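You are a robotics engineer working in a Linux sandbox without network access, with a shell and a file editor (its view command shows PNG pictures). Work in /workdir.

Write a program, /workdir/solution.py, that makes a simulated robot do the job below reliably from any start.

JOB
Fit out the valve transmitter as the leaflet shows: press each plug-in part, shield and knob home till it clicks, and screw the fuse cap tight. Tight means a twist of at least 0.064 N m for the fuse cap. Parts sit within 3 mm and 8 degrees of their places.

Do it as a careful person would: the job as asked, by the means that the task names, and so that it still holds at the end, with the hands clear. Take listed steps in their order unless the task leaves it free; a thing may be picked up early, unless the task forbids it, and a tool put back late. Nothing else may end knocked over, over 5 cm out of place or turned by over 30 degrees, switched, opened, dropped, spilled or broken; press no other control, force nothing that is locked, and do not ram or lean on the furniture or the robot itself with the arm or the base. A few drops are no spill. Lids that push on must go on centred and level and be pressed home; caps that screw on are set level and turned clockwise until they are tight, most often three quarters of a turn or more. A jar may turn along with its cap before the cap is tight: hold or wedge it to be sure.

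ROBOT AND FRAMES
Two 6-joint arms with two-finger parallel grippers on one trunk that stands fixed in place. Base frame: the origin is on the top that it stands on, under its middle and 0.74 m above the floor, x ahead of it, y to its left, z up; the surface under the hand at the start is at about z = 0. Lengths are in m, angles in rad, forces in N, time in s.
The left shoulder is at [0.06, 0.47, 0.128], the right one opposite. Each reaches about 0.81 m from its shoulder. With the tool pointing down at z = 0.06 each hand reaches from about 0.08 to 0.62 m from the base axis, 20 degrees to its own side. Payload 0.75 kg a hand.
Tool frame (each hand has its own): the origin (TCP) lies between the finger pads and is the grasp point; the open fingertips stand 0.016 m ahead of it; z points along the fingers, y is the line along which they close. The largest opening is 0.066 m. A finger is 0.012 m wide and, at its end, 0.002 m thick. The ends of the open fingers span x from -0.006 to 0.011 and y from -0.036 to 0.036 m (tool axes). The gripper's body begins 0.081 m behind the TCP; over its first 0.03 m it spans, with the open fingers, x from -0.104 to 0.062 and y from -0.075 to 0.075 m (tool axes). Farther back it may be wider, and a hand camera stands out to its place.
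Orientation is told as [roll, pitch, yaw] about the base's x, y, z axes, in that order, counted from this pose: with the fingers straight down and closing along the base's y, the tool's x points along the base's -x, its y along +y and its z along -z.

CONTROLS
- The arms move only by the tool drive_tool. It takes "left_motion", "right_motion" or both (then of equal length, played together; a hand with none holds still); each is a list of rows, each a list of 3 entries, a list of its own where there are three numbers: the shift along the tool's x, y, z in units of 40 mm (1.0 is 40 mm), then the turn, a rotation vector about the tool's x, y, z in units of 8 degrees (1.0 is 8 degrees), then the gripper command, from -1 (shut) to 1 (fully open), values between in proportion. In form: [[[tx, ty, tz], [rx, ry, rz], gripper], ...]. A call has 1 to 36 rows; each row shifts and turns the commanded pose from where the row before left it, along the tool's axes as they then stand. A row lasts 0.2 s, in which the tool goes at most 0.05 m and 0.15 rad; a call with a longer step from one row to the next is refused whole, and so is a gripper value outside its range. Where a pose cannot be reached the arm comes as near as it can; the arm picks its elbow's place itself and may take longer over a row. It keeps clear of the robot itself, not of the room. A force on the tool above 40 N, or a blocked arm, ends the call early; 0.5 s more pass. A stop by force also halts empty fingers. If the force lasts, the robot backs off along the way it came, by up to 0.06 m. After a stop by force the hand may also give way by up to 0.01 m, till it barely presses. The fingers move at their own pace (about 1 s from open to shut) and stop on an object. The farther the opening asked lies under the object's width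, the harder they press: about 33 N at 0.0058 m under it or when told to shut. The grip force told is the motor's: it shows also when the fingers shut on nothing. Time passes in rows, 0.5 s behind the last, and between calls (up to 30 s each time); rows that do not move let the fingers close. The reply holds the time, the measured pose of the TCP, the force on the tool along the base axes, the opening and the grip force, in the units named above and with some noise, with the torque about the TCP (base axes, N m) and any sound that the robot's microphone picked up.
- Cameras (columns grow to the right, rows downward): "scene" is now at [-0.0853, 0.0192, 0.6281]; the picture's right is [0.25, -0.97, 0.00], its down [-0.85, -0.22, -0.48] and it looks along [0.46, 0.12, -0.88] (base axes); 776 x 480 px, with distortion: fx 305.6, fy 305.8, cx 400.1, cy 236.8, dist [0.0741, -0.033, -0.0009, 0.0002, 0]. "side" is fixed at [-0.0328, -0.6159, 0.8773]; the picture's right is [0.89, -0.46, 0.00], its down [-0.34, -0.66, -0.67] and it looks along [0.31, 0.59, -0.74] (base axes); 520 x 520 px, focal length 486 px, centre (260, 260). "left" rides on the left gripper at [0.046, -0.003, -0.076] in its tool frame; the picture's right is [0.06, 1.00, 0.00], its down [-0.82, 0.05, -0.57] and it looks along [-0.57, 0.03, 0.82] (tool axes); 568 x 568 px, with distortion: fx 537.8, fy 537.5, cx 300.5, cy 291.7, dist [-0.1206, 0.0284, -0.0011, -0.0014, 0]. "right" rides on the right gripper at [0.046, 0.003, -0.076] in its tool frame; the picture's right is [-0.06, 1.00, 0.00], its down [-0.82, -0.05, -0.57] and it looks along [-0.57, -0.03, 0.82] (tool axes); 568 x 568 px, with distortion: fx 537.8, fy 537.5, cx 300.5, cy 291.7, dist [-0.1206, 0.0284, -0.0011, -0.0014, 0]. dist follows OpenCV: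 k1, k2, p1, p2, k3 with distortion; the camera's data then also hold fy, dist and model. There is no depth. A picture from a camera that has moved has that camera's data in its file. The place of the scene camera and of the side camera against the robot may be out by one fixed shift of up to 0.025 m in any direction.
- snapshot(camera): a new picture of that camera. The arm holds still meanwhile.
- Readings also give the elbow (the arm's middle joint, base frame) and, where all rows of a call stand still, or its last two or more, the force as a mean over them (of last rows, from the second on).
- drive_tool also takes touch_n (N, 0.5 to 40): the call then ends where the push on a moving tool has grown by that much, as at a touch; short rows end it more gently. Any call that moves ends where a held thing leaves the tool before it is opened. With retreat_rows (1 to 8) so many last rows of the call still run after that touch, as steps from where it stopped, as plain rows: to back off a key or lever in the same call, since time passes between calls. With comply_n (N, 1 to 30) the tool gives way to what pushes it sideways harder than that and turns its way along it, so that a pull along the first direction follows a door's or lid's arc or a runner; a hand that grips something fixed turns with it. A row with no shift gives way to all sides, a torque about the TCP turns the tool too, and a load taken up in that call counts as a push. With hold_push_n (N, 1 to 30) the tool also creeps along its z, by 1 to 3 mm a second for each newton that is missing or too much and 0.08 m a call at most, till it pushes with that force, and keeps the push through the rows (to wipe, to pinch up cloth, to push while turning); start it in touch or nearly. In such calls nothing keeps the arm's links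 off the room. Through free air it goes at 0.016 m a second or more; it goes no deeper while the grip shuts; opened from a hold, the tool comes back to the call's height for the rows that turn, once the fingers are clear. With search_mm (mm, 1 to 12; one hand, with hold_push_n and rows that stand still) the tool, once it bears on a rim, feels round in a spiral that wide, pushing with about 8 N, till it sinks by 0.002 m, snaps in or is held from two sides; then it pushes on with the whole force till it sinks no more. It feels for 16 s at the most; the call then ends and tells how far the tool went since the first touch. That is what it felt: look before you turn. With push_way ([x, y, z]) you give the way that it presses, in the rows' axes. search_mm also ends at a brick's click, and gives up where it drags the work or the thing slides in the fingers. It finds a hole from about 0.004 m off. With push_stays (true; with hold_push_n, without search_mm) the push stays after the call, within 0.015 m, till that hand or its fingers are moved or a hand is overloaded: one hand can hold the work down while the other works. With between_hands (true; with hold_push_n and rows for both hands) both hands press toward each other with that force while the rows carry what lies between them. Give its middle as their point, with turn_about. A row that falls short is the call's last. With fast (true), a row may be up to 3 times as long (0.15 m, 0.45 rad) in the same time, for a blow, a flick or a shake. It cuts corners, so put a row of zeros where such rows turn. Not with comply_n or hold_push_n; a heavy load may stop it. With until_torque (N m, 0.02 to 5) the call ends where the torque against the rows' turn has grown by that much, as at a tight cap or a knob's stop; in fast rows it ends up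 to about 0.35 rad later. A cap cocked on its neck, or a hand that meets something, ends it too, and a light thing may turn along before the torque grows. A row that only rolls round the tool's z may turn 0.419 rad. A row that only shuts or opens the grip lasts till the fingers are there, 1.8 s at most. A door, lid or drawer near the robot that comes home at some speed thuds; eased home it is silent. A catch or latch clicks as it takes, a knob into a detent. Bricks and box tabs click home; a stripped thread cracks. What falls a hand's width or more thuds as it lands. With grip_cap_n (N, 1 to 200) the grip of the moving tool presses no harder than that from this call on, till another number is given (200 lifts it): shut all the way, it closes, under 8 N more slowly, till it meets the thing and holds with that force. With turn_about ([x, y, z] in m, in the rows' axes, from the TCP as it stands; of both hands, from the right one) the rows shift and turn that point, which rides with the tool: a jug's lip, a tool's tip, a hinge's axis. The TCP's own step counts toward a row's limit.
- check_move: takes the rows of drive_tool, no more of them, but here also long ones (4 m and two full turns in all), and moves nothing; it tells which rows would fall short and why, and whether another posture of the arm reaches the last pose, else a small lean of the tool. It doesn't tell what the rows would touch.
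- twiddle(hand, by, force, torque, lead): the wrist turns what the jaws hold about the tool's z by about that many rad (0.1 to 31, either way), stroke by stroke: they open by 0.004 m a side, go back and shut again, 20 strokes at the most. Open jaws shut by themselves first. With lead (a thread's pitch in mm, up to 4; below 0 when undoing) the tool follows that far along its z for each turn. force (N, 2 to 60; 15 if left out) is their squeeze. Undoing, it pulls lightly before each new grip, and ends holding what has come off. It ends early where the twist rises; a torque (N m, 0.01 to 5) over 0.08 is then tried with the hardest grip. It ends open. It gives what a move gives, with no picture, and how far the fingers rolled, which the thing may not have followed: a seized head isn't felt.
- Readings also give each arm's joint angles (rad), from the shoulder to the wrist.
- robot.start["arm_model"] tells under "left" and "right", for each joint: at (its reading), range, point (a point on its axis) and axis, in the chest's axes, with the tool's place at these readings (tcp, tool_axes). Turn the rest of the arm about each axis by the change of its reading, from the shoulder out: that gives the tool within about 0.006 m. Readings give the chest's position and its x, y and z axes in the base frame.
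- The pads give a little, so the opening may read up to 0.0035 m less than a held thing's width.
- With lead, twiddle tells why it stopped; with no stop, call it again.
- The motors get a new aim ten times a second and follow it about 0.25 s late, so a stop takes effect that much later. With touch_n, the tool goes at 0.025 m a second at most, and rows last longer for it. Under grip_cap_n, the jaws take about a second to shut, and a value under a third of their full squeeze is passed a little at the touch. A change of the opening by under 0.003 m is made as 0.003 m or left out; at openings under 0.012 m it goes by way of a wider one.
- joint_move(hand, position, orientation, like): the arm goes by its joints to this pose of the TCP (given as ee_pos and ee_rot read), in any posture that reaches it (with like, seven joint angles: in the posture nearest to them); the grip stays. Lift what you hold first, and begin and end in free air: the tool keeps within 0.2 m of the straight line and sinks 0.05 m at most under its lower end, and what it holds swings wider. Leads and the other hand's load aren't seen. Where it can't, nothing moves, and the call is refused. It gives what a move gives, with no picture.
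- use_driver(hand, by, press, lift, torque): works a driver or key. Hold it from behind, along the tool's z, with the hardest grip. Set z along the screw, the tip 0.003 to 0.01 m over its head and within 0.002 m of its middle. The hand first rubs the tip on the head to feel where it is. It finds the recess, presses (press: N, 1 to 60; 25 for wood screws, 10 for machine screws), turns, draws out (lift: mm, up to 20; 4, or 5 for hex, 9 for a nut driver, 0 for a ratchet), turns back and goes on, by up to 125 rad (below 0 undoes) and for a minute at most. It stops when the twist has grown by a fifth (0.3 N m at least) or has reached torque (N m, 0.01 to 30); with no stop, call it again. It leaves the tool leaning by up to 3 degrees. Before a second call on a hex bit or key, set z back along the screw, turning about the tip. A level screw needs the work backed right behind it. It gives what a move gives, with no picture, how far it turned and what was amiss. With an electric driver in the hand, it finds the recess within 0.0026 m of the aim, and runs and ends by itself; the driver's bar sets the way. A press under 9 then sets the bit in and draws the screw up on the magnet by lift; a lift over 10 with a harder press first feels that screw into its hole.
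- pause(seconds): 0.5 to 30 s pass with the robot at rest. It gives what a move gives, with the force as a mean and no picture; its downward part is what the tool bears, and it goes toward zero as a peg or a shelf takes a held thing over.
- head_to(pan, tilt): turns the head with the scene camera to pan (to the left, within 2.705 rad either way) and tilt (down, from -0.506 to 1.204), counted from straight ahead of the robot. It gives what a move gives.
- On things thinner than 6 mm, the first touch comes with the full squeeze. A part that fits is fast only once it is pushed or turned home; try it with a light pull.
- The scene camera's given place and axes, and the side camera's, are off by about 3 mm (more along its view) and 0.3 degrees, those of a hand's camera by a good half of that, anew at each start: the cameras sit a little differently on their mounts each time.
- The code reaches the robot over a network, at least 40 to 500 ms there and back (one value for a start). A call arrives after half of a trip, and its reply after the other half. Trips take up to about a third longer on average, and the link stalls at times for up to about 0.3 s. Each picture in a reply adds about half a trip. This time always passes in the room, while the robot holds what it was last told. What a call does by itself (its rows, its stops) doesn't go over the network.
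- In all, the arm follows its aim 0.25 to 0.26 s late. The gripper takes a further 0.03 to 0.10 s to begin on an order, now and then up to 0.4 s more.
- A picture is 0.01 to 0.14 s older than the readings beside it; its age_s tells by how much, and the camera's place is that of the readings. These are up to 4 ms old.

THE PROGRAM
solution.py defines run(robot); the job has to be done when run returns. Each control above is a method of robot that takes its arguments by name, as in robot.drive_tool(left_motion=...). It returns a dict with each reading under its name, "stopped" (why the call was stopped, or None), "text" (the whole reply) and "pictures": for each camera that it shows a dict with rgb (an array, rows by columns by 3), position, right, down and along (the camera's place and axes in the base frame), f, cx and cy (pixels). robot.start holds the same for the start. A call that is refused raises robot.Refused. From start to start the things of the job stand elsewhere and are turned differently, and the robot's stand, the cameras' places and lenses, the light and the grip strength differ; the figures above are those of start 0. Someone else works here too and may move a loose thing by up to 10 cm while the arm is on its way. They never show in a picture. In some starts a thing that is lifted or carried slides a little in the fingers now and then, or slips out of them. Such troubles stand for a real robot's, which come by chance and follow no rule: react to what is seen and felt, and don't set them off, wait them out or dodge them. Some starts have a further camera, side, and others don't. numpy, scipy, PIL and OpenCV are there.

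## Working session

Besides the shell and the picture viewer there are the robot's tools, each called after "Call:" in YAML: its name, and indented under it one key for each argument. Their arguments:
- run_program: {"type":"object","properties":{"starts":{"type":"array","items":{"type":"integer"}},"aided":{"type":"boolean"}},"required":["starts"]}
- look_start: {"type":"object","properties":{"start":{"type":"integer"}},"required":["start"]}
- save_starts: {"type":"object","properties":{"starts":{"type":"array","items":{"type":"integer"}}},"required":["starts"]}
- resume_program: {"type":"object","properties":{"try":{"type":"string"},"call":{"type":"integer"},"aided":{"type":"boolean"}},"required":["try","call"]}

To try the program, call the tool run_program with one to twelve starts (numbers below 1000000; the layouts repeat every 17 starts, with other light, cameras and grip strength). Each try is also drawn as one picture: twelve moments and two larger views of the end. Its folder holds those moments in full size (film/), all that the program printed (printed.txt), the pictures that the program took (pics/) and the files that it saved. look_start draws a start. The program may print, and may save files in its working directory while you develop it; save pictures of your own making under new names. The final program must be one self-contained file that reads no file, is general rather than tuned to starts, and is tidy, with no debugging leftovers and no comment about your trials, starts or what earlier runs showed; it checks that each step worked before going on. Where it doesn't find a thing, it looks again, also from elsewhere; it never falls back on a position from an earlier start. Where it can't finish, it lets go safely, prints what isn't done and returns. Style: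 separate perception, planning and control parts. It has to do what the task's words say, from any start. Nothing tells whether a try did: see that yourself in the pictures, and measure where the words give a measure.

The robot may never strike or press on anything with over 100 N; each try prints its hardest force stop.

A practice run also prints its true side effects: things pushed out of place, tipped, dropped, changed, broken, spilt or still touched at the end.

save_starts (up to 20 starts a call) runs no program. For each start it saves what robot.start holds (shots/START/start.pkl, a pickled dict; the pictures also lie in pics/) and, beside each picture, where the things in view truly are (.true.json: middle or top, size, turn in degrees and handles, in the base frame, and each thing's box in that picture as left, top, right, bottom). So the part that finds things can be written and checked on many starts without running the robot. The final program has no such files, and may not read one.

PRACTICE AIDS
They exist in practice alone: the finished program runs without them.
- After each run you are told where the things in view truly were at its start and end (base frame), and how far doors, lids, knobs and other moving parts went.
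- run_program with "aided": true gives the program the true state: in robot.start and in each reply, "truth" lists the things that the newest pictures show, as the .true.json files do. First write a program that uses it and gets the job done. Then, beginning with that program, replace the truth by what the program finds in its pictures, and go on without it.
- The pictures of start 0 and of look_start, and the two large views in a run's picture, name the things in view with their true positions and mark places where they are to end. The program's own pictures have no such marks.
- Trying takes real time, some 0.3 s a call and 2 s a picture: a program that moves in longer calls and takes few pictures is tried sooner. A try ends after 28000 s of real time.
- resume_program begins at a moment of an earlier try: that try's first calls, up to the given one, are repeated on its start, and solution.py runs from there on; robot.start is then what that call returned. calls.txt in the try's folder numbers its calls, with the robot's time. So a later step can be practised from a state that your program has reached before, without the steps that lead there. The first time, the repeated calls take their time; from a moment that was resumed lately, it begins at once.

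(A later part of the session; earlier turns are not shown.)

Call:
run_program:
  starts: [0]
  aided: true

```text
start 0: the program ran to its end; ended at 14 s after 14 calls; force stops 0; side effects: none; picture: runs/003_start0/film.png
truly, at the start (base frame, m): anode cooler middle [0.233, 0.463, 0.009], turned -68.0 degrees; anode cooler middle [0.364, 0.475, 0.009], turned 40.0 degrees; cartridge fuse middle [0.209, -0.063, 0.019], turned -1.0 degrees; output valve middle [0.466, 0.317, 0.021], turned 21.0 degrees; output valve middle [0.225, 0.368, 0.018], turned -106.0 degrees; tank coil middle [0.481, 0.246, 0.015], turned 177.0 degrees; antenna relay middle [0.312, 0.423, 0.014], turned 89.0 degrees; small valve middle [0.565, -0.373, 0.01], turned 108.0 degrees; valve shield middle [0.484, -0.22, 0.016], turned 55.0 degrees; small valve middle [0.488, -0.096, 0.01], turned 81.0 degrees; valve shield middle [0.129, -0.13, 0.016], turned 157.0 degrees; small valve middle [0.129, -0.25, 0.01], turned 45.0 degrees; valve shield middle [0.395, -0.261, 0.016], turned -80.0 degrees; red crystal middle [0.336, -0.416, 0.005], turned -82.0 degrees; yellow crystal middle [0.194, -0.167, 0.005], turned -97.0 degrees; blue crystal middle [0.432, -0.157, 0.005], turned 110.0 degrees
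truly, at the end (base frame, m): anode cooler middle [0.233, 0.463, 0.009], turned -68.0 degrees; anode cooler middle [0.364, 0.475, 0.009], turned 40.0 degrees; cartridge fuse middle [0.209, -0.063, 0.019], turned -1.0 degrees; output valve middle [0.466, 0.317, 0.021], turned 21.0 degrees; output valve middle [0.225, 0.368, 0.018], turned -106.0 degrees; tank coil middle [0.481, 0.246, 0.015], turned 177.0 degrees; antenna relay middle [0.312, 0.423, 0.014], turned 89.0 degrees; small valve middle [0.565, -0.373, 0.01], turned 108.0 degrees; valve shield middle [0.484, -0.22, 0.016], turned 55.0 degrees; small valve middle [0.488, -0.096, 0.01], turned 81.0 degrees; valve shield middle [0.129, -0.13, 0.016], turned 157.0 degrees; small valve middle [0.129, -0.25, 0.01], turned 45.0 degrees; valve shield middle [0.395, -0.261, 0.016], turned -80.0 degrees; red crystal middle [0.336, -0.416, 0.005], turned -82.0 degrees; yellow crystal middle [0.194, -0.167, 0.005], turned -97.0 degrees; blue crystal middle [0.432, -0.157, 0.005], turned 110.0 degrees
9.0, 'tilt': 90, 'foot_top_z': [0.0, 0.028]}, {'name': 'small valve', 'centre': [0.565, -0.373, 0.01], 'size': [0.021, 0.021, 0.054], 'yaw': 108.0, 'tilt': 90, 'foot_top_z': [-0.002, 0.023]}, {'name': 'valve shield', 'centre': [0.484, -0.22, 0.016], 'size': [0.031, 0.031, 0.059], 'yaw': 55.0, 'tilt': 90, 'foot_top_z': [0.0, 0.031]}, {'name': 'small valve', 'centre': [0.488, -0.096, 0.01], 'size': [0.021, 0.021, 0.054], 'yaw': 81.0, 'tilt': 90, 'foot_top_z': [-0.002, 0.023]}, {'name': 'valve shield', 'centre': [0.129, -0.13, 0.016], 'size': [0.031, 0.031, 0.059], 'yaw': 157.0, 'tilt': 90, 'foot_top_z': [0.0, 0.031]}, {'name': 'small valve', 'centre': [0.129, -0.25, 0.01], 'size': [0.021, 0.021, 0.054], 'yaw': 45.0, 'tilt':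 90, 'foot_top_z': [-0.002, 0.023]}, {'name': 'valve shield', 'centre': [0.395, -0.261, 0.016], 'size': [0.031, 0.031, 0.059], 'yaw': -80.0, 'tilt': 90, 'foot_top_z': [0.0, 0.031]}, {'name': 'red crystal', 'centre': [0.336, -0.416, 0.005], 'size': [0.019, 0.009, 0.028], 'yaw': -82.0, 'tilt': 90, 'foot_top_z': [0.0, 0.009]}, {'name': 'yellow crystal', 'centre': [0.194, -0.167, 0.005], 'size': [0.019, 0.009, 0.028], 'yaw': -97.0, 'tilt': 90, 'foot_top_z': [0.0, 0.009]}, {'name': 'blue crystal', 'centre': [0.432, -0.157, 0.005], 'size': [0.019, 0.009, 0.028], 'yaw': 110.0, 'tilt': 90, 'foot_top_z': [0.0, 0.009]}]
time: 1.5
left_ee_pos: [0.2542, 0.3767, 0.2957]
left_ee_rot: [0.009, 0.014, -0.002]
left_force: [4.2, -2.2, 2.9]
left_torque: [-0.08, -0.2, 0.05]
left_opening: 0.066
left_grasp_force: 0.1
left_joint angles: [0.45, -0.436, 0.0, 1.77, -0.002, 1.826, 0.447]
left_elbow: [-0.006, 0.5021, 0.425]
right_ee_pos: [0.3958, -0.4696, 0.2043]
right_ee_rot: [0.0, 0.011, -0.004]
right_force: [0.4, -0.6, 0.8]
right_torque: [0.04, 0.16, 0.01]
right_opening: 0.066
right_grasp_force: 0.1
right_joint angles: [0.0, -0.066, 0.0, 1.728, 0.0, 1.491, 0.003]
right_elbow: [0.0992, -0.4701, 0.4311]
chest position: [-0.0001, 0.0001, 0.128]
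chest axes: [[1.0, 0.0, 0.0], [0.0, 1.0, 0.0], [0.0, 0.0, 1.0]]
head pan, tilt: [0.251, 1.07]
[0.3493, -0.0316, 0.2414] [-0.023, -0.583, 0.012] 4.0
refused it found no way there; nothing moved
[0.398, 0.0021, 0.2607] [-0.017, -0.632, 0.016] 7.0
refused it found no way there; nothing moved
refused it found no way there; nothing moved
[0.4612, -0.025, 0.2203] [-0.054, -0.616, 0.028] 9.9
[0.4492, -0.0279, 0.1409] [-0.054, -0.471, 0.033] 12.1
refused it found no way there; nothing moved
refused it found no way there; nothing moved
```

```bash
cd /workdir; ls runs/003_start0 runs/003_start0/*/; cat runs/003_start0/calls.txt; python3 -c "
import cv2,numpy as np,glob
fs=sorted(glob.glob('runs/003_start0/pics/*right.png'))[-4:]
print(fs)
ims=[cv2.resize(cv2.imread(f)[::-1,::-1],None,fx=1.4,fy=1.4,interpolation=cv2.INTER_CUBIC) for f in fs]
cv2.imwrite('tmp/a.png',np.vstack([np.hstack(ims[:2]),np.hstack(ims[2:])]))"
```

```text
runs/003_start0:
calls.txt
film
film.png
pics
printed.txt
solution.py

runs/003_start0/film/:
00_0s.png
01_0s.png
02_5s.png
03_5s.png
04_5s.png
05_5s.png
06_10s.png
07_10s.png
08_10s.png
09_10s.png
10_14s.png
11_14s.png

runs/003_start0/pics/:
000_left.json
000_left.png
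000_right.json
000_right.png
000_scene.json
000_scene.png
000_side.json
000_side.png
003_right.json
003_right.png
007_right.json
007_right.png
011_right.json
011_right.png
014_right.json
014_right.png
1 1.5 s joint_move
2 4.0 s joint_move
3 4.4 s snapshot
4 7.0 s joint_move
5 7.4 s snapshot
6 9.9 s joint_move
7 10.4 s snapshot
8 12.1 s joint_move
9 12.6 s snapshot
['runs/003_start0/pics/003_right.png', 'runs/003_start0/pics/007_right.png', 'runs/003_start0/pics/011_right.png', 'runs/003_start0/pics/014_right.png']
```

View /workdir/tmp/a.png

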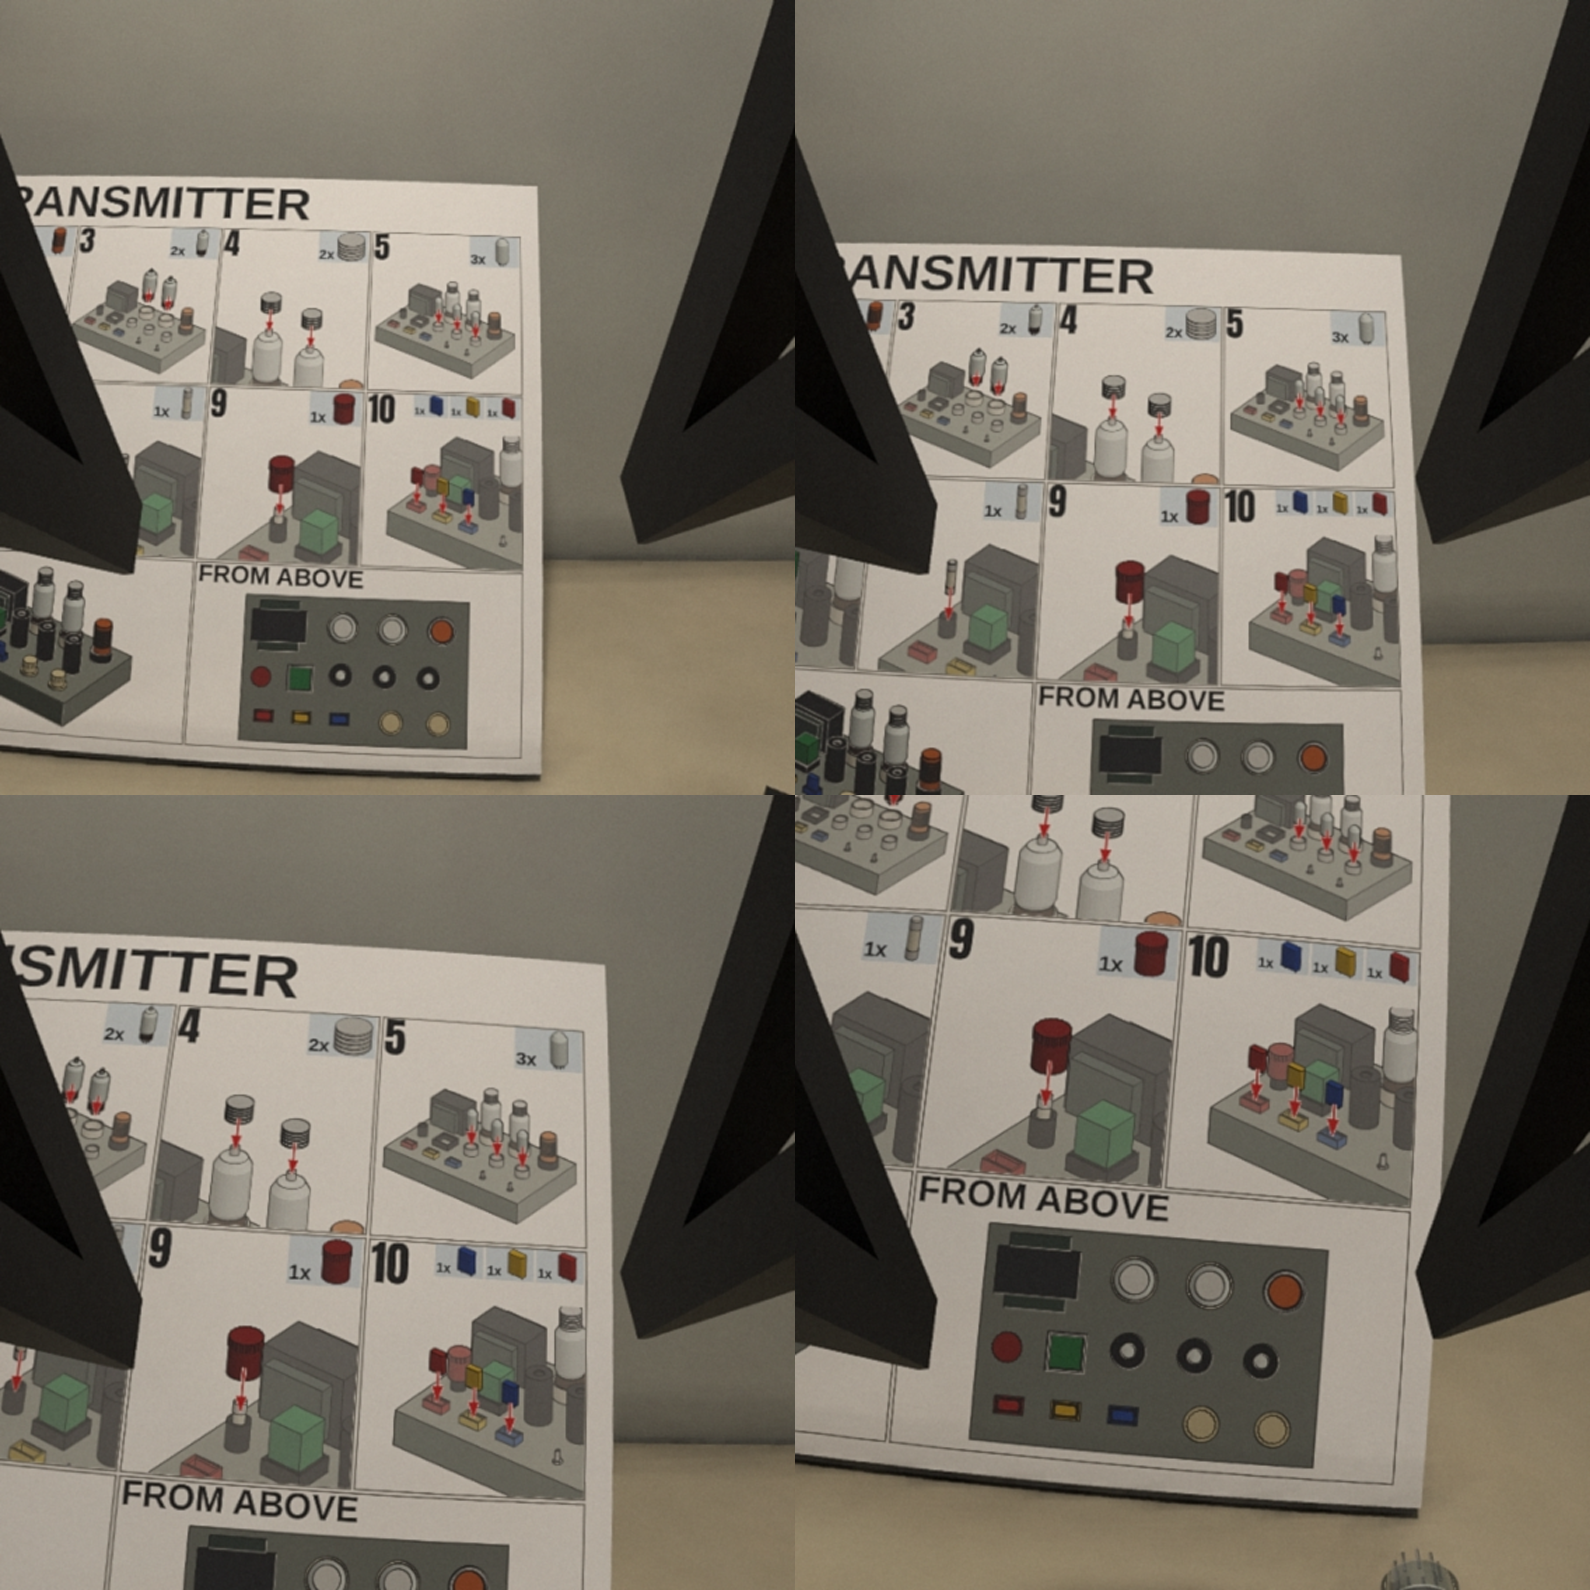

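```bash
cd /workdir
cat > solution.py <<'E'
import numpy as np, pickle, time, os
def run(robot):
    log=[]
    print(os.getcwd(), os.cpu_count())
    def rec(tag,r):
        d={k:v for k,v in r.items() if k not in('pictures','text')}
        d['cams']={c:{k:v for k,v in p.items() if k!='rgb'} for c,p in r.get('pictures',{}).items()}
        log.append((tag,d)); return r
    t=time.time()
    r=rec('jm',robot.joint_move(hand='left',position=[0.25,0.38,0.3],orientation=[0,0,0]))
    r=rec('jm',robot.joint_move(hand='right',position=[0.3,-0.1,0.2],orientation=[0,0,0]))
    print('jm',time.time()-t,r['right_ee_pos'],r['right_ee_rot'])
    for sh in [[0,0,0]]*2+[[0.025,0,0]]*8+[[-0.025,0,0]]*10+[[0,0,0.025]]*8+[[0,0,-0.025]]*10+[[0,0.025,0]]*6+[[0,-0.025,0]]*8:
        t=time.time()
        r=rec('d',robot.drive_tool(right_motion=[[sh,[0,0,0],1]]))
        print(sh,r['time'],r['right_ee_pos'],r['right_ee_rot'],r['right_force'],list(r['pictures']),round(time.time()-t,2))
    print(r['text'])
    print(robot.check_move(right_motion=[[[0,0,-1],[0,0,0],1]]*10)['text'])
    t=time.time();r=robot.snapshot(camera='right');print('snap',time.time()-t,r.keys())
    t=time.time();r=robot.snapshot(camera='scene');print('snap',time.time()-t)
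    t=time.time();a=np.random.rand(1000,1000);a@a;print('mm',time.time()-t)
    pickle.dump(log,open('log.pkl','wb'))
E
```

```text
(no output)
```

Call:
run_program:
  starts: [0]

```text
start 0: the program ran to its end; ended at 67 s after 57 calls; force stops 0; side effects: none; picture: runs/004_start0/film.png
truly, at the start (base frame, m): anode cooler middle [0.233, 0.463, 0.009], turned -68.0 degrees; anode cooler middle [0.364, 0.475, 0.009], turned 40.0 degrees; cartridge fuse middle [0.209, -0.063, 0.019], turned -1.0 degrees; output valve middle [0.466, 0.317, 0.021], turned 21.0 degrees; output valve middle [0.225, 0.368, 0.018], turned -106.0 degrees; tank coil middle [0.481, 0.246, 0.015], turned 177.0 degrees; antenna relay middle [0.312, 0.423, 0.014], turned 89.0 degrees; small valve middle [0.565, -0.373, 0.01], turned 108.0 degrees; valve shield middle [0.484, -0.22, 0.016], turned 55.0 degrees; small valve middle [0.488, -0.096, 0.01], turned 81.0 degrees; valve shield middle [0.129, -0.13, 0.016], turned 157.0 degrees; small valve middle [0.129, -0.25, 0.01], turned 45.0 degrees; valve shield middle [0.395, -0.261, 0.016], turned -80.0 degrees; red crystal middle [0.336, -0.416, 0.005], turned -82.0 degrees; yellow crystal middle [0.194, -0.167, 0.005], turned -97.0 degrees; blue crystal middle [0.432, -0.157, 0.005], turned 110.0 degrees
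truly, at the end (base frame, m): anode cooler middle [0.233, 0.463, 0.009], turned -68.0 degrees; anode cooler middle [0.364, 0.475, 0.009], turned 40.0 degrees; cartridge fuse middle [0.209, -0.063, 0.019], turned -1.0 degrees; output valve middle [0.466, 0.317, 0.021], turned 21.0 degrees; output valve middle [0.225, 0.368, 0.018], turned -106.0 degrees; tank coil middle [0.481, 0.246, 0.015], turned 177.0 degrees; antenna relay middle [0.312, 0.423, 0.014], turned 89.0 degrees; small valve middle [0.565, -0.373, 0.01], turned 108.0 degrees; valve shield middle [0.484, -0.22, 0.016], turned 55.0 degrees; small valve middle [0.488, -0.096, 0.01], turned 81.0 degrees; valve shield middle [0.129, -0.13, 0.016], turned 157.0 degrees; small valve middle [0.129, -0.25, 0.01], turned 45.0 degrees; valve shield middle [0.395, -0.261, 0.016], turned -80.0 degrees; red crystal middle [0.336, -0.416, 0.005], turned -82.0 degrees; yellow crystal middle [0.194, -0.167, 0.005], turned -97.0 degrees; blue crystal middle [0.432, -0.157, 0.005], turned 110.0 degrees
-0.025] 48.8 [0.3009, -0.1014, 0.1933] [-0.016, 0.01, -0.002] [-5.6, -6.0, -4.0] [] 0.26
[0, 0.025, 0] 49.9 [0.3011, -0.1007, 0.1943] [-0.014, 0.009, -0.002] [-4.6, -7.6, -3.1] [] 0.26
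[0, 0.025, 0] 51.1 [0.3015, -0.1001, 0.195] [-0.012, 0.007, -0.002] [-4.7, -6.4, -3.9] [] 0.26
[0, 0.025, 0] 52.3 [0.3016, -0.0994, 0.1962] [-0.012, 0.007, -0.002] [-4.7, -7.8, -3.8] [] 0.28
[0, 0.025, 0] 53.4 [0.3017, -0.0987, 0.1952] [-0.012, 0.009, -0.002] [-4.0, -7.6, -3.6] [] 0.57
[0, 0.025, 0] 54.6 [0.3021, -0.0979, 0.196] [-0.012, 0.009, -0.002] [-5.7, -7.3, -3.4] [] 0.27
[0, 0.025, 0] 55.8 [0.3021, -0.097, 0.196] [-0.012, 0.007, -0.002] [-4.8, -7.6, -3.9] [] 0.28
[0, -0.025, 0] 57.0 [0.3022, -0.0965, 0.1959] [-0.012, 0.009, -0.002] [-4.7, -7.4, -2.9] [] 0.32
[0, -0.025, 0] 58.1 [0.3022, -0.0963, 0.196] [-0.012, 0.009, -0.002] [-1.0, -1.5, 0.5] [] 0.49
[0, -0.025, 0] 59.3 [0.3022, -0.0963, 0.1958] [-0.012, 0.009, -0.002] [1.7, 0.5, 2.6] [] 0.64
[0, -0.025, 0] 60.5 [0.302, -0.0971, 0.1941] [-0.015, 0.011, -0.002] [2.9, 3.9, 3.4] [] 0.29
[0, -0.025, 0] 61.6 [0.3015, -0.098, 0.1924] [-0.019, 0.012, -0.002] [2.8, 4.0, 3.7] [] 0.29
[0, -0.025, 0] 62.8 [0.3014, -0.0983, 0.1919] [-0.021, 0.014, -0.002] [3.2, 4.7, 3.2] [] 0.28
[0, -0.025, 0] 64.0 [0.3019, -0.0996, 0.1894] [-0.024, 0.016, -0.002] [3.2, 6.7, 2.7] [] 0.28
[0, -0.025, 0] 65.2 [0.3019, -0.0998, 0.1888] [-0.026, 0.017, -0.002] [4.1, 6.0, 2.7] [] 0.64
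time: 65.2
left_ee_pos: [0.2508, 0.379, 0.2966]
left_ee_rot: [0.009, 0.014, 0.003]
left_force: [0.5, 0.3, 0.1]
left_torque: [0.0, -0.02, -0.02]
left_opening: 0.066
left_grasp_force: 0.0
left_joint angles: [0.445, -0.449, 0.0, 1.777, 0.0, 1.831, 0.449]
left_elbow: [-0.009, 0.5028, 0.424]
right_ee_pos: [0.3019, -0.0998, 0.1888]
right_ee_rot: [-0.026, 0.017, -0.002]
right_force: [4.1, 6.0, 2.7]
right_torque: [-0.2, 0.11, -0.03]
right_opening: 0.066
right_grasp_force: 0.1
right_joint angles: [0.991, 0.309, 0.0, 1.285, 0.002, 1.578, 0.993]
right_elbow: [0.1411, -0.346, 0.3959]
right joints allow a turn about the tool's z of: [1.92, -4.014]
chest position: [-0.0001, 0.0001, 0.128]
chest axes: [[1.0, 0.0, 0.0], [0.0, 1.0, 0.0], [0.0, 0.0, 1.0]]
head pan, tilt: [0.251, 1.07]
right hand would fall short: row 4, 5, 6, 7, 8, 9, 10 (row 4: joint 5 at its end (1 is at the shoulder); short by 0.022 m and 0.0 rad; no clear posture reaches the last pose from here)
snap 0.8290815353393555 dict_keys(['stopped', 'text', 'taken', 'pictures'])
snap 0.789506196975708
mm 0.08008003234863281
```

```bash
cd /workdir; cat runs/004*/printed.txt; ls runs/004*
```

```text
/workdir/runs/004_start0 2
jm 1.2183425426483154 [0.3003, -0.103, 0.1938] [-0.011, 0.007, -0.002]
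[0, 0, 0] 5.0 [0.3003, -0.1026, 0.194] [-0.011, 0.007, -0.002] [-3.9, -6.2, -3.2] [] 0.26
[0, 0, 0] 6.2 [0.3004, -0.1023, 0.194] [-0.01, 0.005, -0.002] [-4.5, -6.9, -3.1] [] 0.5
[0.025, 0, 0] 7.4 [0.2999, -0.1018, 0.1941] [-0.01, 0.005, -0.002] [-2.1, -2.6, -0.6] [] 0.31
[0.025, 0, 0] 8.6 [0.2993, -0.1014, 0.1943] [-0.01, 0.005, -0.002] [-1.4, -2.9, -1.9] [] 0.28
[0.025, 0, 0] 9.8 [0.298, -0.1005, 0.1941] [-0.01, 0.005, -0.002] [0.5, -0.1, 0.8] [] 0.28
[0.025, 0, 0] 10.9 [0.2972, -0.1002, 0.1939] [-0.011, 0.007, -0.002] [1.9, 2.3, 1.6] [] 0.29
[0.025, 0, 0] 12.2 [0.2967, -0.1, 0.1937] [-0.011, 0.007, -0.002] [1.2, 2.0, 0.8] [] 0.58
[0.025, 0, 0] 13.4 [0.2956, -0.0993, 0.1936] [-0.012, 0.007, -0.002] [1.3, 1.8, 1.8] [] 0.29
[0.025, 0, 0] 14.6 [0.2953, -0.0996, 0.1932] [-0.014, 0.009, -0.002] [3.3, 4.4, 2.8] [] 0.28
[0.025, 0, 0] 15.8 [0.2944, -0.0994, 0.1929] [-0.014, 0.009, -0.002] [2.7, 3.2, 2.2] [] 0.29
[-0.025, 0, 0] 17.0 [0.2943, -0.0995, 0.1926] [-0.014, 0.009, -0.002] [3.0, 3.9, 2.3] [] 0.27
[-0.025, 0, 0] 18.1 [0.2942, -0.0996, 0.1924] [-0.014, 0.009, -0.002] [1.0, 2.0, 1.3] [] 0.59
[-0.025, 0, 0] 19.3 [0.2943, -0.0996, 0.1921] [-0.016, 0.009, -0.002] [-0.4, 0.1, 0.4] [] 0.29
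[-0.025, 0, 0] 20.4 [0.2944, -0.0997, 0.1921] [-0.016, 0.009, -0.002] [-3.3, -4.4, -3.1] [] 0.31
[-0.025, 0, 0] 21.6 [0.2957, -0.1002, 0.1924] [-0.014, 0.009, -0.002] [-3.5, -5.4, -2.5] [] 0.28
[-0.025, 0, 0] 22.8 [0.2962, -0.1003, 0.1925] [-0.014, 0.009, -0.002] [-4.7, -5.7, -2.6] [] 0.28
[-0.025, 0, 0] 24.0 [0.2966, -0.1004, 0.1925] [-0.014, 0.009, -0.002] [-2.4, -3.2, -1.3] [] 0.66
[-0.025, 0, 0] 25.2 [0.2979, -0.1011, 0.1928] [-0.014, 0.009, -0.002] [-4.8, -5.5, -3.4] [] 0.38
[-0.025, 0, 0] 26.4 [0.299, -0.1016, 0.193] [-0.012, 0.007, -0.002] [-4.7, -6.1, -3.4] [] 0.3
[-0.025, 0, 0] 27.5 [0.2999, -0.1018, 0.1936] [-0.012, 0.007, -0.002] [-4.8, -5.8, -3.3] [] 0.31
[0, 0, 0.025] 28.8 [0.3006, -0.101, 0.193] [-0.011, 0.007, -0.002] [-5.2, -7.2, -3.6] [] 0.32
[0, 0, 0.025] 30.0 [0.3007, -0.1009, 0.1931] [-0.011, 0.007, -0.002] [-3.3, -4.6, -2.5] [] 0.65
[0, 0, 0.025] 31.1 [0.3012, -0.1001, 0.193] [-0.007, 0.005, -0.002] [1.0, 2.4, 3.7] [] 0.31
[0, 0, 0.025] 32.3 [0.3013, -0.1002, 0.1926] [-0.007, 0.005, -0.002] [0.2, 0.3, 1.6] [] 0.3
[0, 0, 0.025] 33.5 [0.3017, -0.0998, 0.1921] [-0.005, 0.004, -0.002] [0.8, 0.6, 3.0] [] 0.31
[0, 0, 0.025] 34.7 [0.3016, -0.1001, 0.191] [-0.007, 0.005, -0.002] [2.1, 2.6, 3.9] [] 0.31
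[0, 0, 0.025] 35.9 [0.3013, -0.1002, 0.1896] [-0.007, 0.005, -0.002] [1.7, 3.2, 3.7] [] 0.68
[0, 0, 0.025] 37.1 [0.3013, -0.1001, 0.1888] [-0.009, 0.005, -0.002] [1.6, 2.5, 3.8] [] 0.31
[0, 0, -0.025] 38.3 [0.3012, -0.1002, 0.1883] [-0.009, 0.005, -0.002] [0.3, -0.2, 1.4] [] 0.3
[0, 0, -0.025] 39.5 [0.3015, -0.1004, 0.188] [-0.009, 0.005, -0.002] [-0.5, -0.6, 0.2] [] 0.28
[0, 0, -0.025] 40.6 [0.3011, -0.1009, 0.1881] [-0.012, 0.009, -0.002] [-4.7, -7.1, -3.4] [] 0.28
[0, 0, -0.025] 41.8 [0.3006, -0.1013, 0.1887] [-0.014, 0.009, -0.002] [-4.9, -5.9, -3.9] [] 0.63
[0, 0, -0.025] 43.0 [0.3009, -0.1009, 0.1899] [-0.014, 0.009, -0.002] [-4.5, -6.6, -3.3] [] 0.28
[0, 0, -0.025] 44.1 [0.3009, -0.1009, 0.1902] [-0.014, 0.009, -0.002] [-3.9, -5.4, -3.4] [] 0.27
[0, 0, -0.025] 45.3 [0.301, -0.1013, 0.1908] [-0.016, 0.01, -0.002] [-3.8, -6.5, -4.4] [] 0.27
[0, 0, -0.025] 46.5 [0.3009, -0.1014, 0.1911] [-0.016, 0.01, -0.002] [-3.2, -6.0, -2.4] [] 0.29
[0, 0, -0.025] 47.6 [0.3006, -0.1015, 0.192] [-0.017, 0.01, -0.002] [-4.2, -5.4, -3.3] [] 0.62
[0, 0, -0.025] 48.8 [0.3009, -0.1014, 0.1933] [-0.016, 0.01, -0.002] [-5.6, -6.0, -4.0] [] 0.26
[0, 0.025, 0] 49.9 [0.3011, -0.1007, 0.1943] [-0.014, 0.009, -0.002] [-4.6, -7.6, -3.1] [] 0.26
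[0, 0.025, 0] 51.1 [0.3015, -0.1001, 0.195] [-0.012, 0.007, -0.002] [-4.7, -6.4, -3.9] [] 0.26
[0, 0.025, 0] 52.3 [0.3016, -0.0994, 0.1962] [-0.012, 0.007, -0.002] [-4.7, -7.8, -3.8] [] 0.28
[0, 0.025, 0] 53.4 [0.3017, -0.0987, 0.1952] [-0.012, 0.009, -0.002] [-4.0, -7.6, -3.6] [] 0.57
[0, 0.025, 0] 54.6 [0.3021, -0.0979, 0.196] [-0.012, 0.009, -0.002] [-5.7, -7.3, -3.4] [] 0.27
[0, 0.025, 0] 55.8 [0.3021, -0.097, 0.196] [-0.012, 0.007, -0.002] [-4.8, -7.6, -3.9] [] 0.28
[0, -0.025, 0] 57.0 [0.3022, -0.0965, 0.1959] [-0.012, 0.009, -0.002] [-4.7, -7.4, -2.9] [] 0.32
[0, -0.025, 0] 58.1 [0.3022, -0.0963, 0.196] [-0.012, 0.009, -0.002] [-1.0, -1.5, 0.5] [] 0.49
[0, -0.025, 0] 59.3 [0.3022, -0.0963, 0.1958] [-0.012, 0.009, -0.002] [1.7, 0.5, 2.6] [] 0.64
[0, -0.025, 0] 60.5 [0.302, -0.0971, 0.1941] [-0.015, 0.011, -0.002] [2.9, 3.9, 3.4] [] 0.29
[0, -0.025, 0] 61.6 [0.3015, -0.098, 0.1924] [-0.019, 0.012, -0.002] [2.8, 4.0, 3.7] [] 0.29
[0, -0.025, 0] 62.8 [0.3014, -0.0983, 0.1919] [-0.021, 0.014, -0.002] [3.2, 4.7, 3.2] [] 0.28
[0, -0.025, 0] 64.0 [0.3019, -0.0996, 0.1894] [-0.024, 0.016, -0.002] [3.2, 6.7, 2.7] [] 0.28
[0, -0.025, 0] 65.2 [0.3019, -0.0998, 0.1888] [-0.026, 0.017, -0.002] [4.1, 6.0, 2.7] [] 0.64
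time: 65.2
left_ee_pos: [0.2508, 0.379, 0.2966]
left_ee_rot: [0.009, 0.014, 0.003]
left_force: [0.5, 0.3, 0.1]
left_torque: [0.0, -0.02, -0.02]
left_opening: 0.066
left_grasp_force: 0.0
left_joint angles: [0.445, -0.449, 0.0, 1.777, 0.0, 1.831, 0.449]
left_elbow: [-0.009, 0.5028, 0.424]
right_ee_pos: [0.3019, -0.0998, 0.1888]
right_ee_rot: [-0.026, 0.017, -0.002]
right_force: [4.1, 6.0, 2.7]
right_torque: [-0.2, 0.11, -0.03]
right_opening: 0.066
right_grasp_force: 0.1
right_joint angles: [0.991, 0.309, 0.0, 1.285, 0.002, 1.578, 0.993]
right_elbow: [0.1411, -0.346, 0.3959]
right joints allow a turn about the tool's z of: [1.92, -4.014]
chest position: [-0.0001, 0.0001, 0.128]
chest axes: [[1.0, 0.0, 0.0], [0.0, 1.0, 0.0], [0.0, 0.0, 1.0]]
head pan, tilt: [0.251, 1.07]
right hand would fall short: row 4, 5, 6, 7, 8, 9, 10 (row 4: joint 5 at its end (1 is at the shoulder); short by 0.022 m and 0.0 rad; no clear posture reaches the last pose from here)
snap 0.8290815353393555 dict_keys(['stopped', 'text', 'taken', 'pictures'])
snap 0.789506196975708
mm 0.08008003234863281
calls.txt
film
film.png
log.pkl
pics
printed.txt
solution.py
```

```bash
mkdir -p /workdir/dev && cd /workdir && cat > dev/kin.py <<'E'
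import numpy as np
from scipy.spatial.transform import Rotation as Rot
DOWN=np.diag([-1.,1,-1])
SH={'left':np.array([0.06,0.47,0.128]),'right':np.array([0.06,-0.47,0.128])}
SIGN={'left':np.array([-1,1,1,-1,1,-1.]),'right':np.ones(6)}
LO=np.array([-3.05433,-1.81514,0.03491,-3.05433,-1.8326,-3.05433]);HI=np.array([3.05433,1.22173,3.10669,3.05433,2.19911,3.05433])
FL=np.array([[0,0,1.],[0,1,0],[-1,0,0]])
def rx(a):c,s=np.cos(a),np.sin(a);return np.array([[1,0,0],[0,c,-s],[0,s,c]])
def ry(a):c,s=np.cos(a),np.sin(a);return np.array([[c,0,s],[0,1,0],[-s,0,c]])
def rz(a):c,s=np.cos(a),np.sin(a);return np.array([[c,-s,0],[s,c,0],[0,0,1]])
def pose(R,p):
    T=np.eye(4);T[:3,:3]=R;T[:3,3]=p;return T
def inv(T): return pose(T[:3,:3].T,-T[:3,:3].T@T[:3,3])
def fk(h,q):
    R=rz(q[0])@ry(q[1]);e=SH[h]+R@[0.06,0,0.3];R=R@ry(q[2]-np.pi/2);w=e+R@[0.3,0,0]
    R=R@rx(q[3])@ry(q[4])@rx(q[5]);return pose(R@FL,w+R@[0.2,0,0])
def ik(h,T,flip=False):
    w=T[:3,3]-0.2*T[:3,2]-SH[h];q0=np.arctan2(w[1],w[0]);r=np.hypot(w[0],w[1]);d=np.hypot(r,w[2])
    a=np.hypot(0.06,0.3);b=0.3;off=np.arctan2(0.06,0.3)
    if d>a+b-1e-4 or d<0.05:return None
    el=np.arctan2(w[2],r)+np.arccos((a*a+d*d-b*b)/(2*a*d));q1=np.pi/2-el-off
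    inner=np.arccos((a*a+b*b-d*d)/(2*a*b));q2=np.pi-inner+off
    R=(rz(q0)@ry(q1+q2-np.pi/2)).T@T[:3,:3]@FL.T
    s=-1 if flip else 1
    q4=s*np.arccos(np.clip(R[0,0],-1,1));q3=np.arctan2(s*R[1,0],-s*R[2,0]);q5=np.arctan2(s*R[0,1],s*R[0,2])
    q=np.array([q0,q1,q2,q3,q4,q5])
    return q if (q>LO).all() and (q<HI).all() else None
def joints(r,h): return np.array(r[h+'_joint angles'])[[0,1,3,4,5,6]]*SIGN[h]
def rpose(r,h): return pose(Rot.from_euler('xyz',r[h+'_ee_rot']).as_matrix()@DOWN,r[h+'_ee_pos'])
def jmove(robot,h,T,q=None):
    if q is None:q=ik(h,T)
    l=list(q*SIGN[h]);l.insert(2,0.)
    return robot.joint_move(hand=h,position=[float(x) for x in T[:3,3]],orientation=[float(x) for x in Rot.from_matrix(T[:3,:3]@DOWN).as_euler('xyz')],like=[float(x) for x in l])
def toolR(az,tilt,roll=0): return rz(az)@ry(-tilt)@DOWN@rz(roll)
def campose(p): return pose(np.array([p['right'],p['down'],p['along']]).T,p['position'])
E
cat > dev/rec.py <<'E'
import pickle,numpy as np
class Rec:
    def __init__(s,robot):
        s.r=robot;s.log=[];s.Refused=robot.Refused;s.start=robot.start;s.add('start',{},robot.start)
    def add(s,n,kw,r):
        d={k:v for k,v in r.items() if k!='pictures'}
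        d['pictures']={c:dict(p) for c,p in r.get('pictures',{}).items()}
        s.log.append((n,kw,d))
    def __getattr__(s,n):
        f=getattr(s.r,n)
        def g(**kw):
            r=f(**kw);s.add(n,kw,r);return r
        return g
    def save(s):pickle.dump(s.log,open('log.pkl','wb'))
E
python3 -c "
import sys;sys.path.insert(0,'dev')
from kin import *
import pickle
np.set_printoptions(precision=4,suppress=True)
for i in (0,1,5):
  s=pickle.load(open(f'shots/{i}/start.pkl','rb'))
  for h in SH:
    q=np.array(s['arm_model'][h]['at'])[[0,1,3,4,5,6]]*SIGN[h]
    T=fk(h,q);print(T[:3,3]-s[h+'_ee_pos'],ik(h,T)-q, (inv(rpose(s,h))@campose(s['pictures'][h]))[:3].T.ravel())
"
cat > solution.py <<'E'
import sys;sys.path.insert(0,'/workdir/dev')
from kin import *
from rec import Rec
def run(robot):
    robot=Rec(robot);rng=np.random.default_rng(0)
    CAM=np.array([0.046,0,-0.076]);AL=np.array([-0.572,0,0.82])
    park={'left':pose(toolR(-0.3,0.3),[0.25,0.45,0.25]),'right':pose(toolR(0.3,0.3),[0.25,-0.45,0.25])}
    jmove(robot,'left',park['left'])
    for h in ('right','left'):
        n=0;sg=1 if h=='right' else -1
        while n<36:
            az=sg*rng.uniform(-0.3,1.3);tilt=rng.uniform(-0.5,0.5);roll=0
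            if n>=24: roll=np.pi;tilt=rng.uniform(0.2,0.9)
            R=toolR(az,tilt,roll);tg=np.array([rng.uniform(0.31,0.41),0.04+rng.uniform(-0.08,0.08),0.04])
            d=rng.uniform(0.18,0.33);p=tg-R@AL*d-R@CAM
            T=pose(R,p)
            if p[2]<0.15 or p[0]>0.42 or ik(h,T) is None or (p+R@[-0.104,0,-0.09])[0]>0.48 or (p+R@[-0.104,0,-0.08])[2]<0.15:continue
            try:
                jmove(robot,h,T);robot.pause(seconds=1);robot.snapshot(camera=h);n+=1
            except robot.Refused as e: print('ref',e)
        jmove(robot,h,park[h])
    for pan,tilt in ((0,1.0),(0.5,1.0),(-0.5,1.0)):
        robot.head_to(pan=pan,tilt=tilt);robot.snapshot(camera='scene')
    robot.snapshot(camera='side')
    robot.save()
E
```

```text
[ 0.0002 -0.0005 -0.0001] [ 0. -0. -0.  0.  0.  0.] [ 0.058   0.9982  0.0006 -0.817   0.0478 -0.5745 -0.5736  0.0329  0.8185
  0.0465 -0.0024 -0.0766]
[ 0.0005 -0.0002 -0.0003] [-0.  0. -0. -0.  0. -0.] [-0.0601  0.9982  0.0005 -0.8169 -0.0489 -0.5747 -0.5737 -0.0349  0.8184
  0.0468  0.0032 -0.0764]
[ 0.0001 -0.0003 -0.0003] [-0.  0.  0. -0. -0. -0.] [ 0.0592  0.9982  0.0018 -0.8173  0.0494 -0.5742 -0.5733  0.0326  0.8187
  0.046  -0.0027 -0.0767]
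[ 0.      0.0004 -0.0004] [ 0. -0.  0. -0.  0.  0.] [-0.0592  0.9983  0.0025 -0.8178 -0.047  -0.5736 -0.5724 -0.036   0.8192
  0.046   0.0033 -0.0766]
[-0.0001 -0.0003 -0.0003] [ 0.  0.  0.  0. -0.  0.] [ 0.0625  0.998   0.002  -0.8159  0.0522 -0.5759 -0.5749  0.0342  0.8176
  0.0472 -0.0027 -0.0766]
[ 0.0003  0.0005 -0.0005] [-0.  0. -0.  0.  0. -0.] [-0.0575  0.9984  0.001  -0.8165 -0.0465 -0.5754 -0.5744 -0.0338  0.8179
  0.0467  0.0023 -0.0762]
```

Call:
run_program:
  starts: [1]

```text
start 1: the program ran to its end; ended at 283 s after 232 calls; force stops 0; side effects: none; picture: runs/005_start1/film.png
truly, at the start (base frame, m): anode cooler middle [0.155, 0.091, 0.009], turned -124.0 degrees; anode cooler middle [0.297, 0.44, 0.009], turned -73.0 degrees; cartridge fuse middle [0.255, -0.497, 0.019], turned -92.0 degrees; output valve middle [0.492, 0.13, 0.018], turned 34.0 degrees; output valve middle [0.482, 0.279, 0.018], turned 102.0 degrees; tank coil middle [0.202, 0.315, 0.015], turned 167.0 degrees; antenna relay middle [0.49, 0.058, 0.014], turned -40.0 degrees; small valve middle [0.474, -0.471, 0.01], turned 149.0 degrees; valve shield middle [0.496, -0.022, 0.016], turned -171.0 degrees; small valve middle [0.418, -0.315, 0.01], turned 175.0 degrees; valve shield middle [0.152, -0.092, 0.016], turned 117.0 degrees; small valve middle [0.176, -0.195, 0.01], turned 161.0 degrees; valve shield middle [0.507, -0.292, 0.016], turned 82.0 degrees; red crystal middle [0.297, -0.502, 0.005], turned 8.0 degrees; yellow crystal middle [0.189, -0.468, 0.005], turned 82.0 degrees; blue crystal middle [0.167, -0.315, 0.005], turned -92.0 degrees
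truly, at the end (base frame, m): anode cooler middle [0.155, 0.091, 0.009], turned -124.0 degrees; anode cooler middle [0.297, 0.44, 0.009], turned -73.0 degrees; cartridge fuse middle [0.255, -0.497, 0.019], turned -92.0 degrees; output valve middle [0.492, 0.13, 0.018], turned 34.0 degrees; output valve middle [0.482, 0.279, 0.018], turned 102.0 degrees; tank coil middle [0.202, 0.315, 0.015], turned 167.0 degrees; antenna relay middle [0.49, 0.058, 0.014], turned -40.0 degrees; small valve middle [0.474, -0.471, 0.01], turned 149.0 degrees; valve shield middle [0.496, -0.022, 0.016], turned -171.0 degrees; small valve middle [0.418, -0.315, 0.01], turned 175.0 degrees; valve shield middle [0.152, -0.092, 0.016], turned 117.0 degrees; small valve middle [0.176, -0.195, 0.01], turned 161.0 degrees; valve shield middle [0.507, -0.292, 0.016], turned 82.0 degrees; red crystal middle [0.297, -0.502, 0.005], turned 8.0 degrees; yellow crystal middle [0.189, -0.468, 0.005], turned 82.0 degrees; blue crystal middle [0.167, -0.315, 0.005], turned -92.0 degrees
ref it found no way there; nothing moved
ref it found no way there; nothing moved
ref it found no way there; nothing moved
ref it found no way there; nothing moved
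ref it found no way there; nothing moved
ref it found no way there; nothing moved
```

```bash
cd /workdir; cat > dev/mont.py <<'E'
import cv2,numpy as np
def mont(ims,cols,path='/workdir/tmp/a.png',scale=1,labels=None):
    out=[]
    for i,im in enumerate(ims):
        im=np.ascontiguousarray(im[...,::-1])
        if scale!=1: im=cv2.resize(im,None,fx=scale,fy=scale,interpolation=cv2.INTER_AREA if scale<1 else cv2.INTER_CUBIC)
        cv2.putText(im,str(labels[i] if labels is not None else i),(4,16),0,0.55,(0,255,255),1,cv2.LINE_AA);out.append(im)
    H=max(o.shape[0] for o in out);W=max(o.shape[1] for o in out)
    out=[cv2.copyMakeBorder(o,0,H-o.shape[0],0,W-o.shape[1],0) for o in out]
    while len(out)%cols: out.append(np.zeros_like(out[0]))
    cv2.imwrite(path,np.vstack([np.hstack(out[i:i+cols]) for i in range(0,len(out),cols)]))
E
python3 -c "
import sys;sys.path.insert(0,'dev')
from mont import *
import pickle
L=pickle.load(open('runs/005_start1/log.pkl','rb'))
P=[list(r['pictures'].values())[0] for n,k,r in L if n=='snapshot']
print(len(P),[ (n,list(r['pictures'])) for n,k,r in L[-8:]]); print(L[3][2].keys(),L[4][2]['taken'],L[4][2]['text'])
I=[0,3,7,12,18,26,40,45,62]
mont([P[i]['rgb'][::-1,::-1] for i in I],3,labels=I,scale=0.9)"
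```

```text
76 [('joint_move', []), ('head_to', []), ('snapshot', ['scene']), ('head_to', []), ('snapshot', ['scene']), ('head_to', []), ('snapshot', ['scene']), ('snapshot', ['side'])]
dict_keys(['stopped', 'text', 'time', 'left_ee_pos', 'left_ee_rot', 'left_force', 'left_mean force', 'left_torque', 'left_opening', 'left_grasp_force', 'left_joint angles', 'left_elbow', 'right_ee_pos', 'right_ee_rot', 'right_force', 'right_mean force', 'right_torque', 'right_opening', 'right_grasp_force', 'right_joint angles', 'right_elbow', 'chest position', 'chest axes', 'head pan, tilt', 'pictures'])  taken
```

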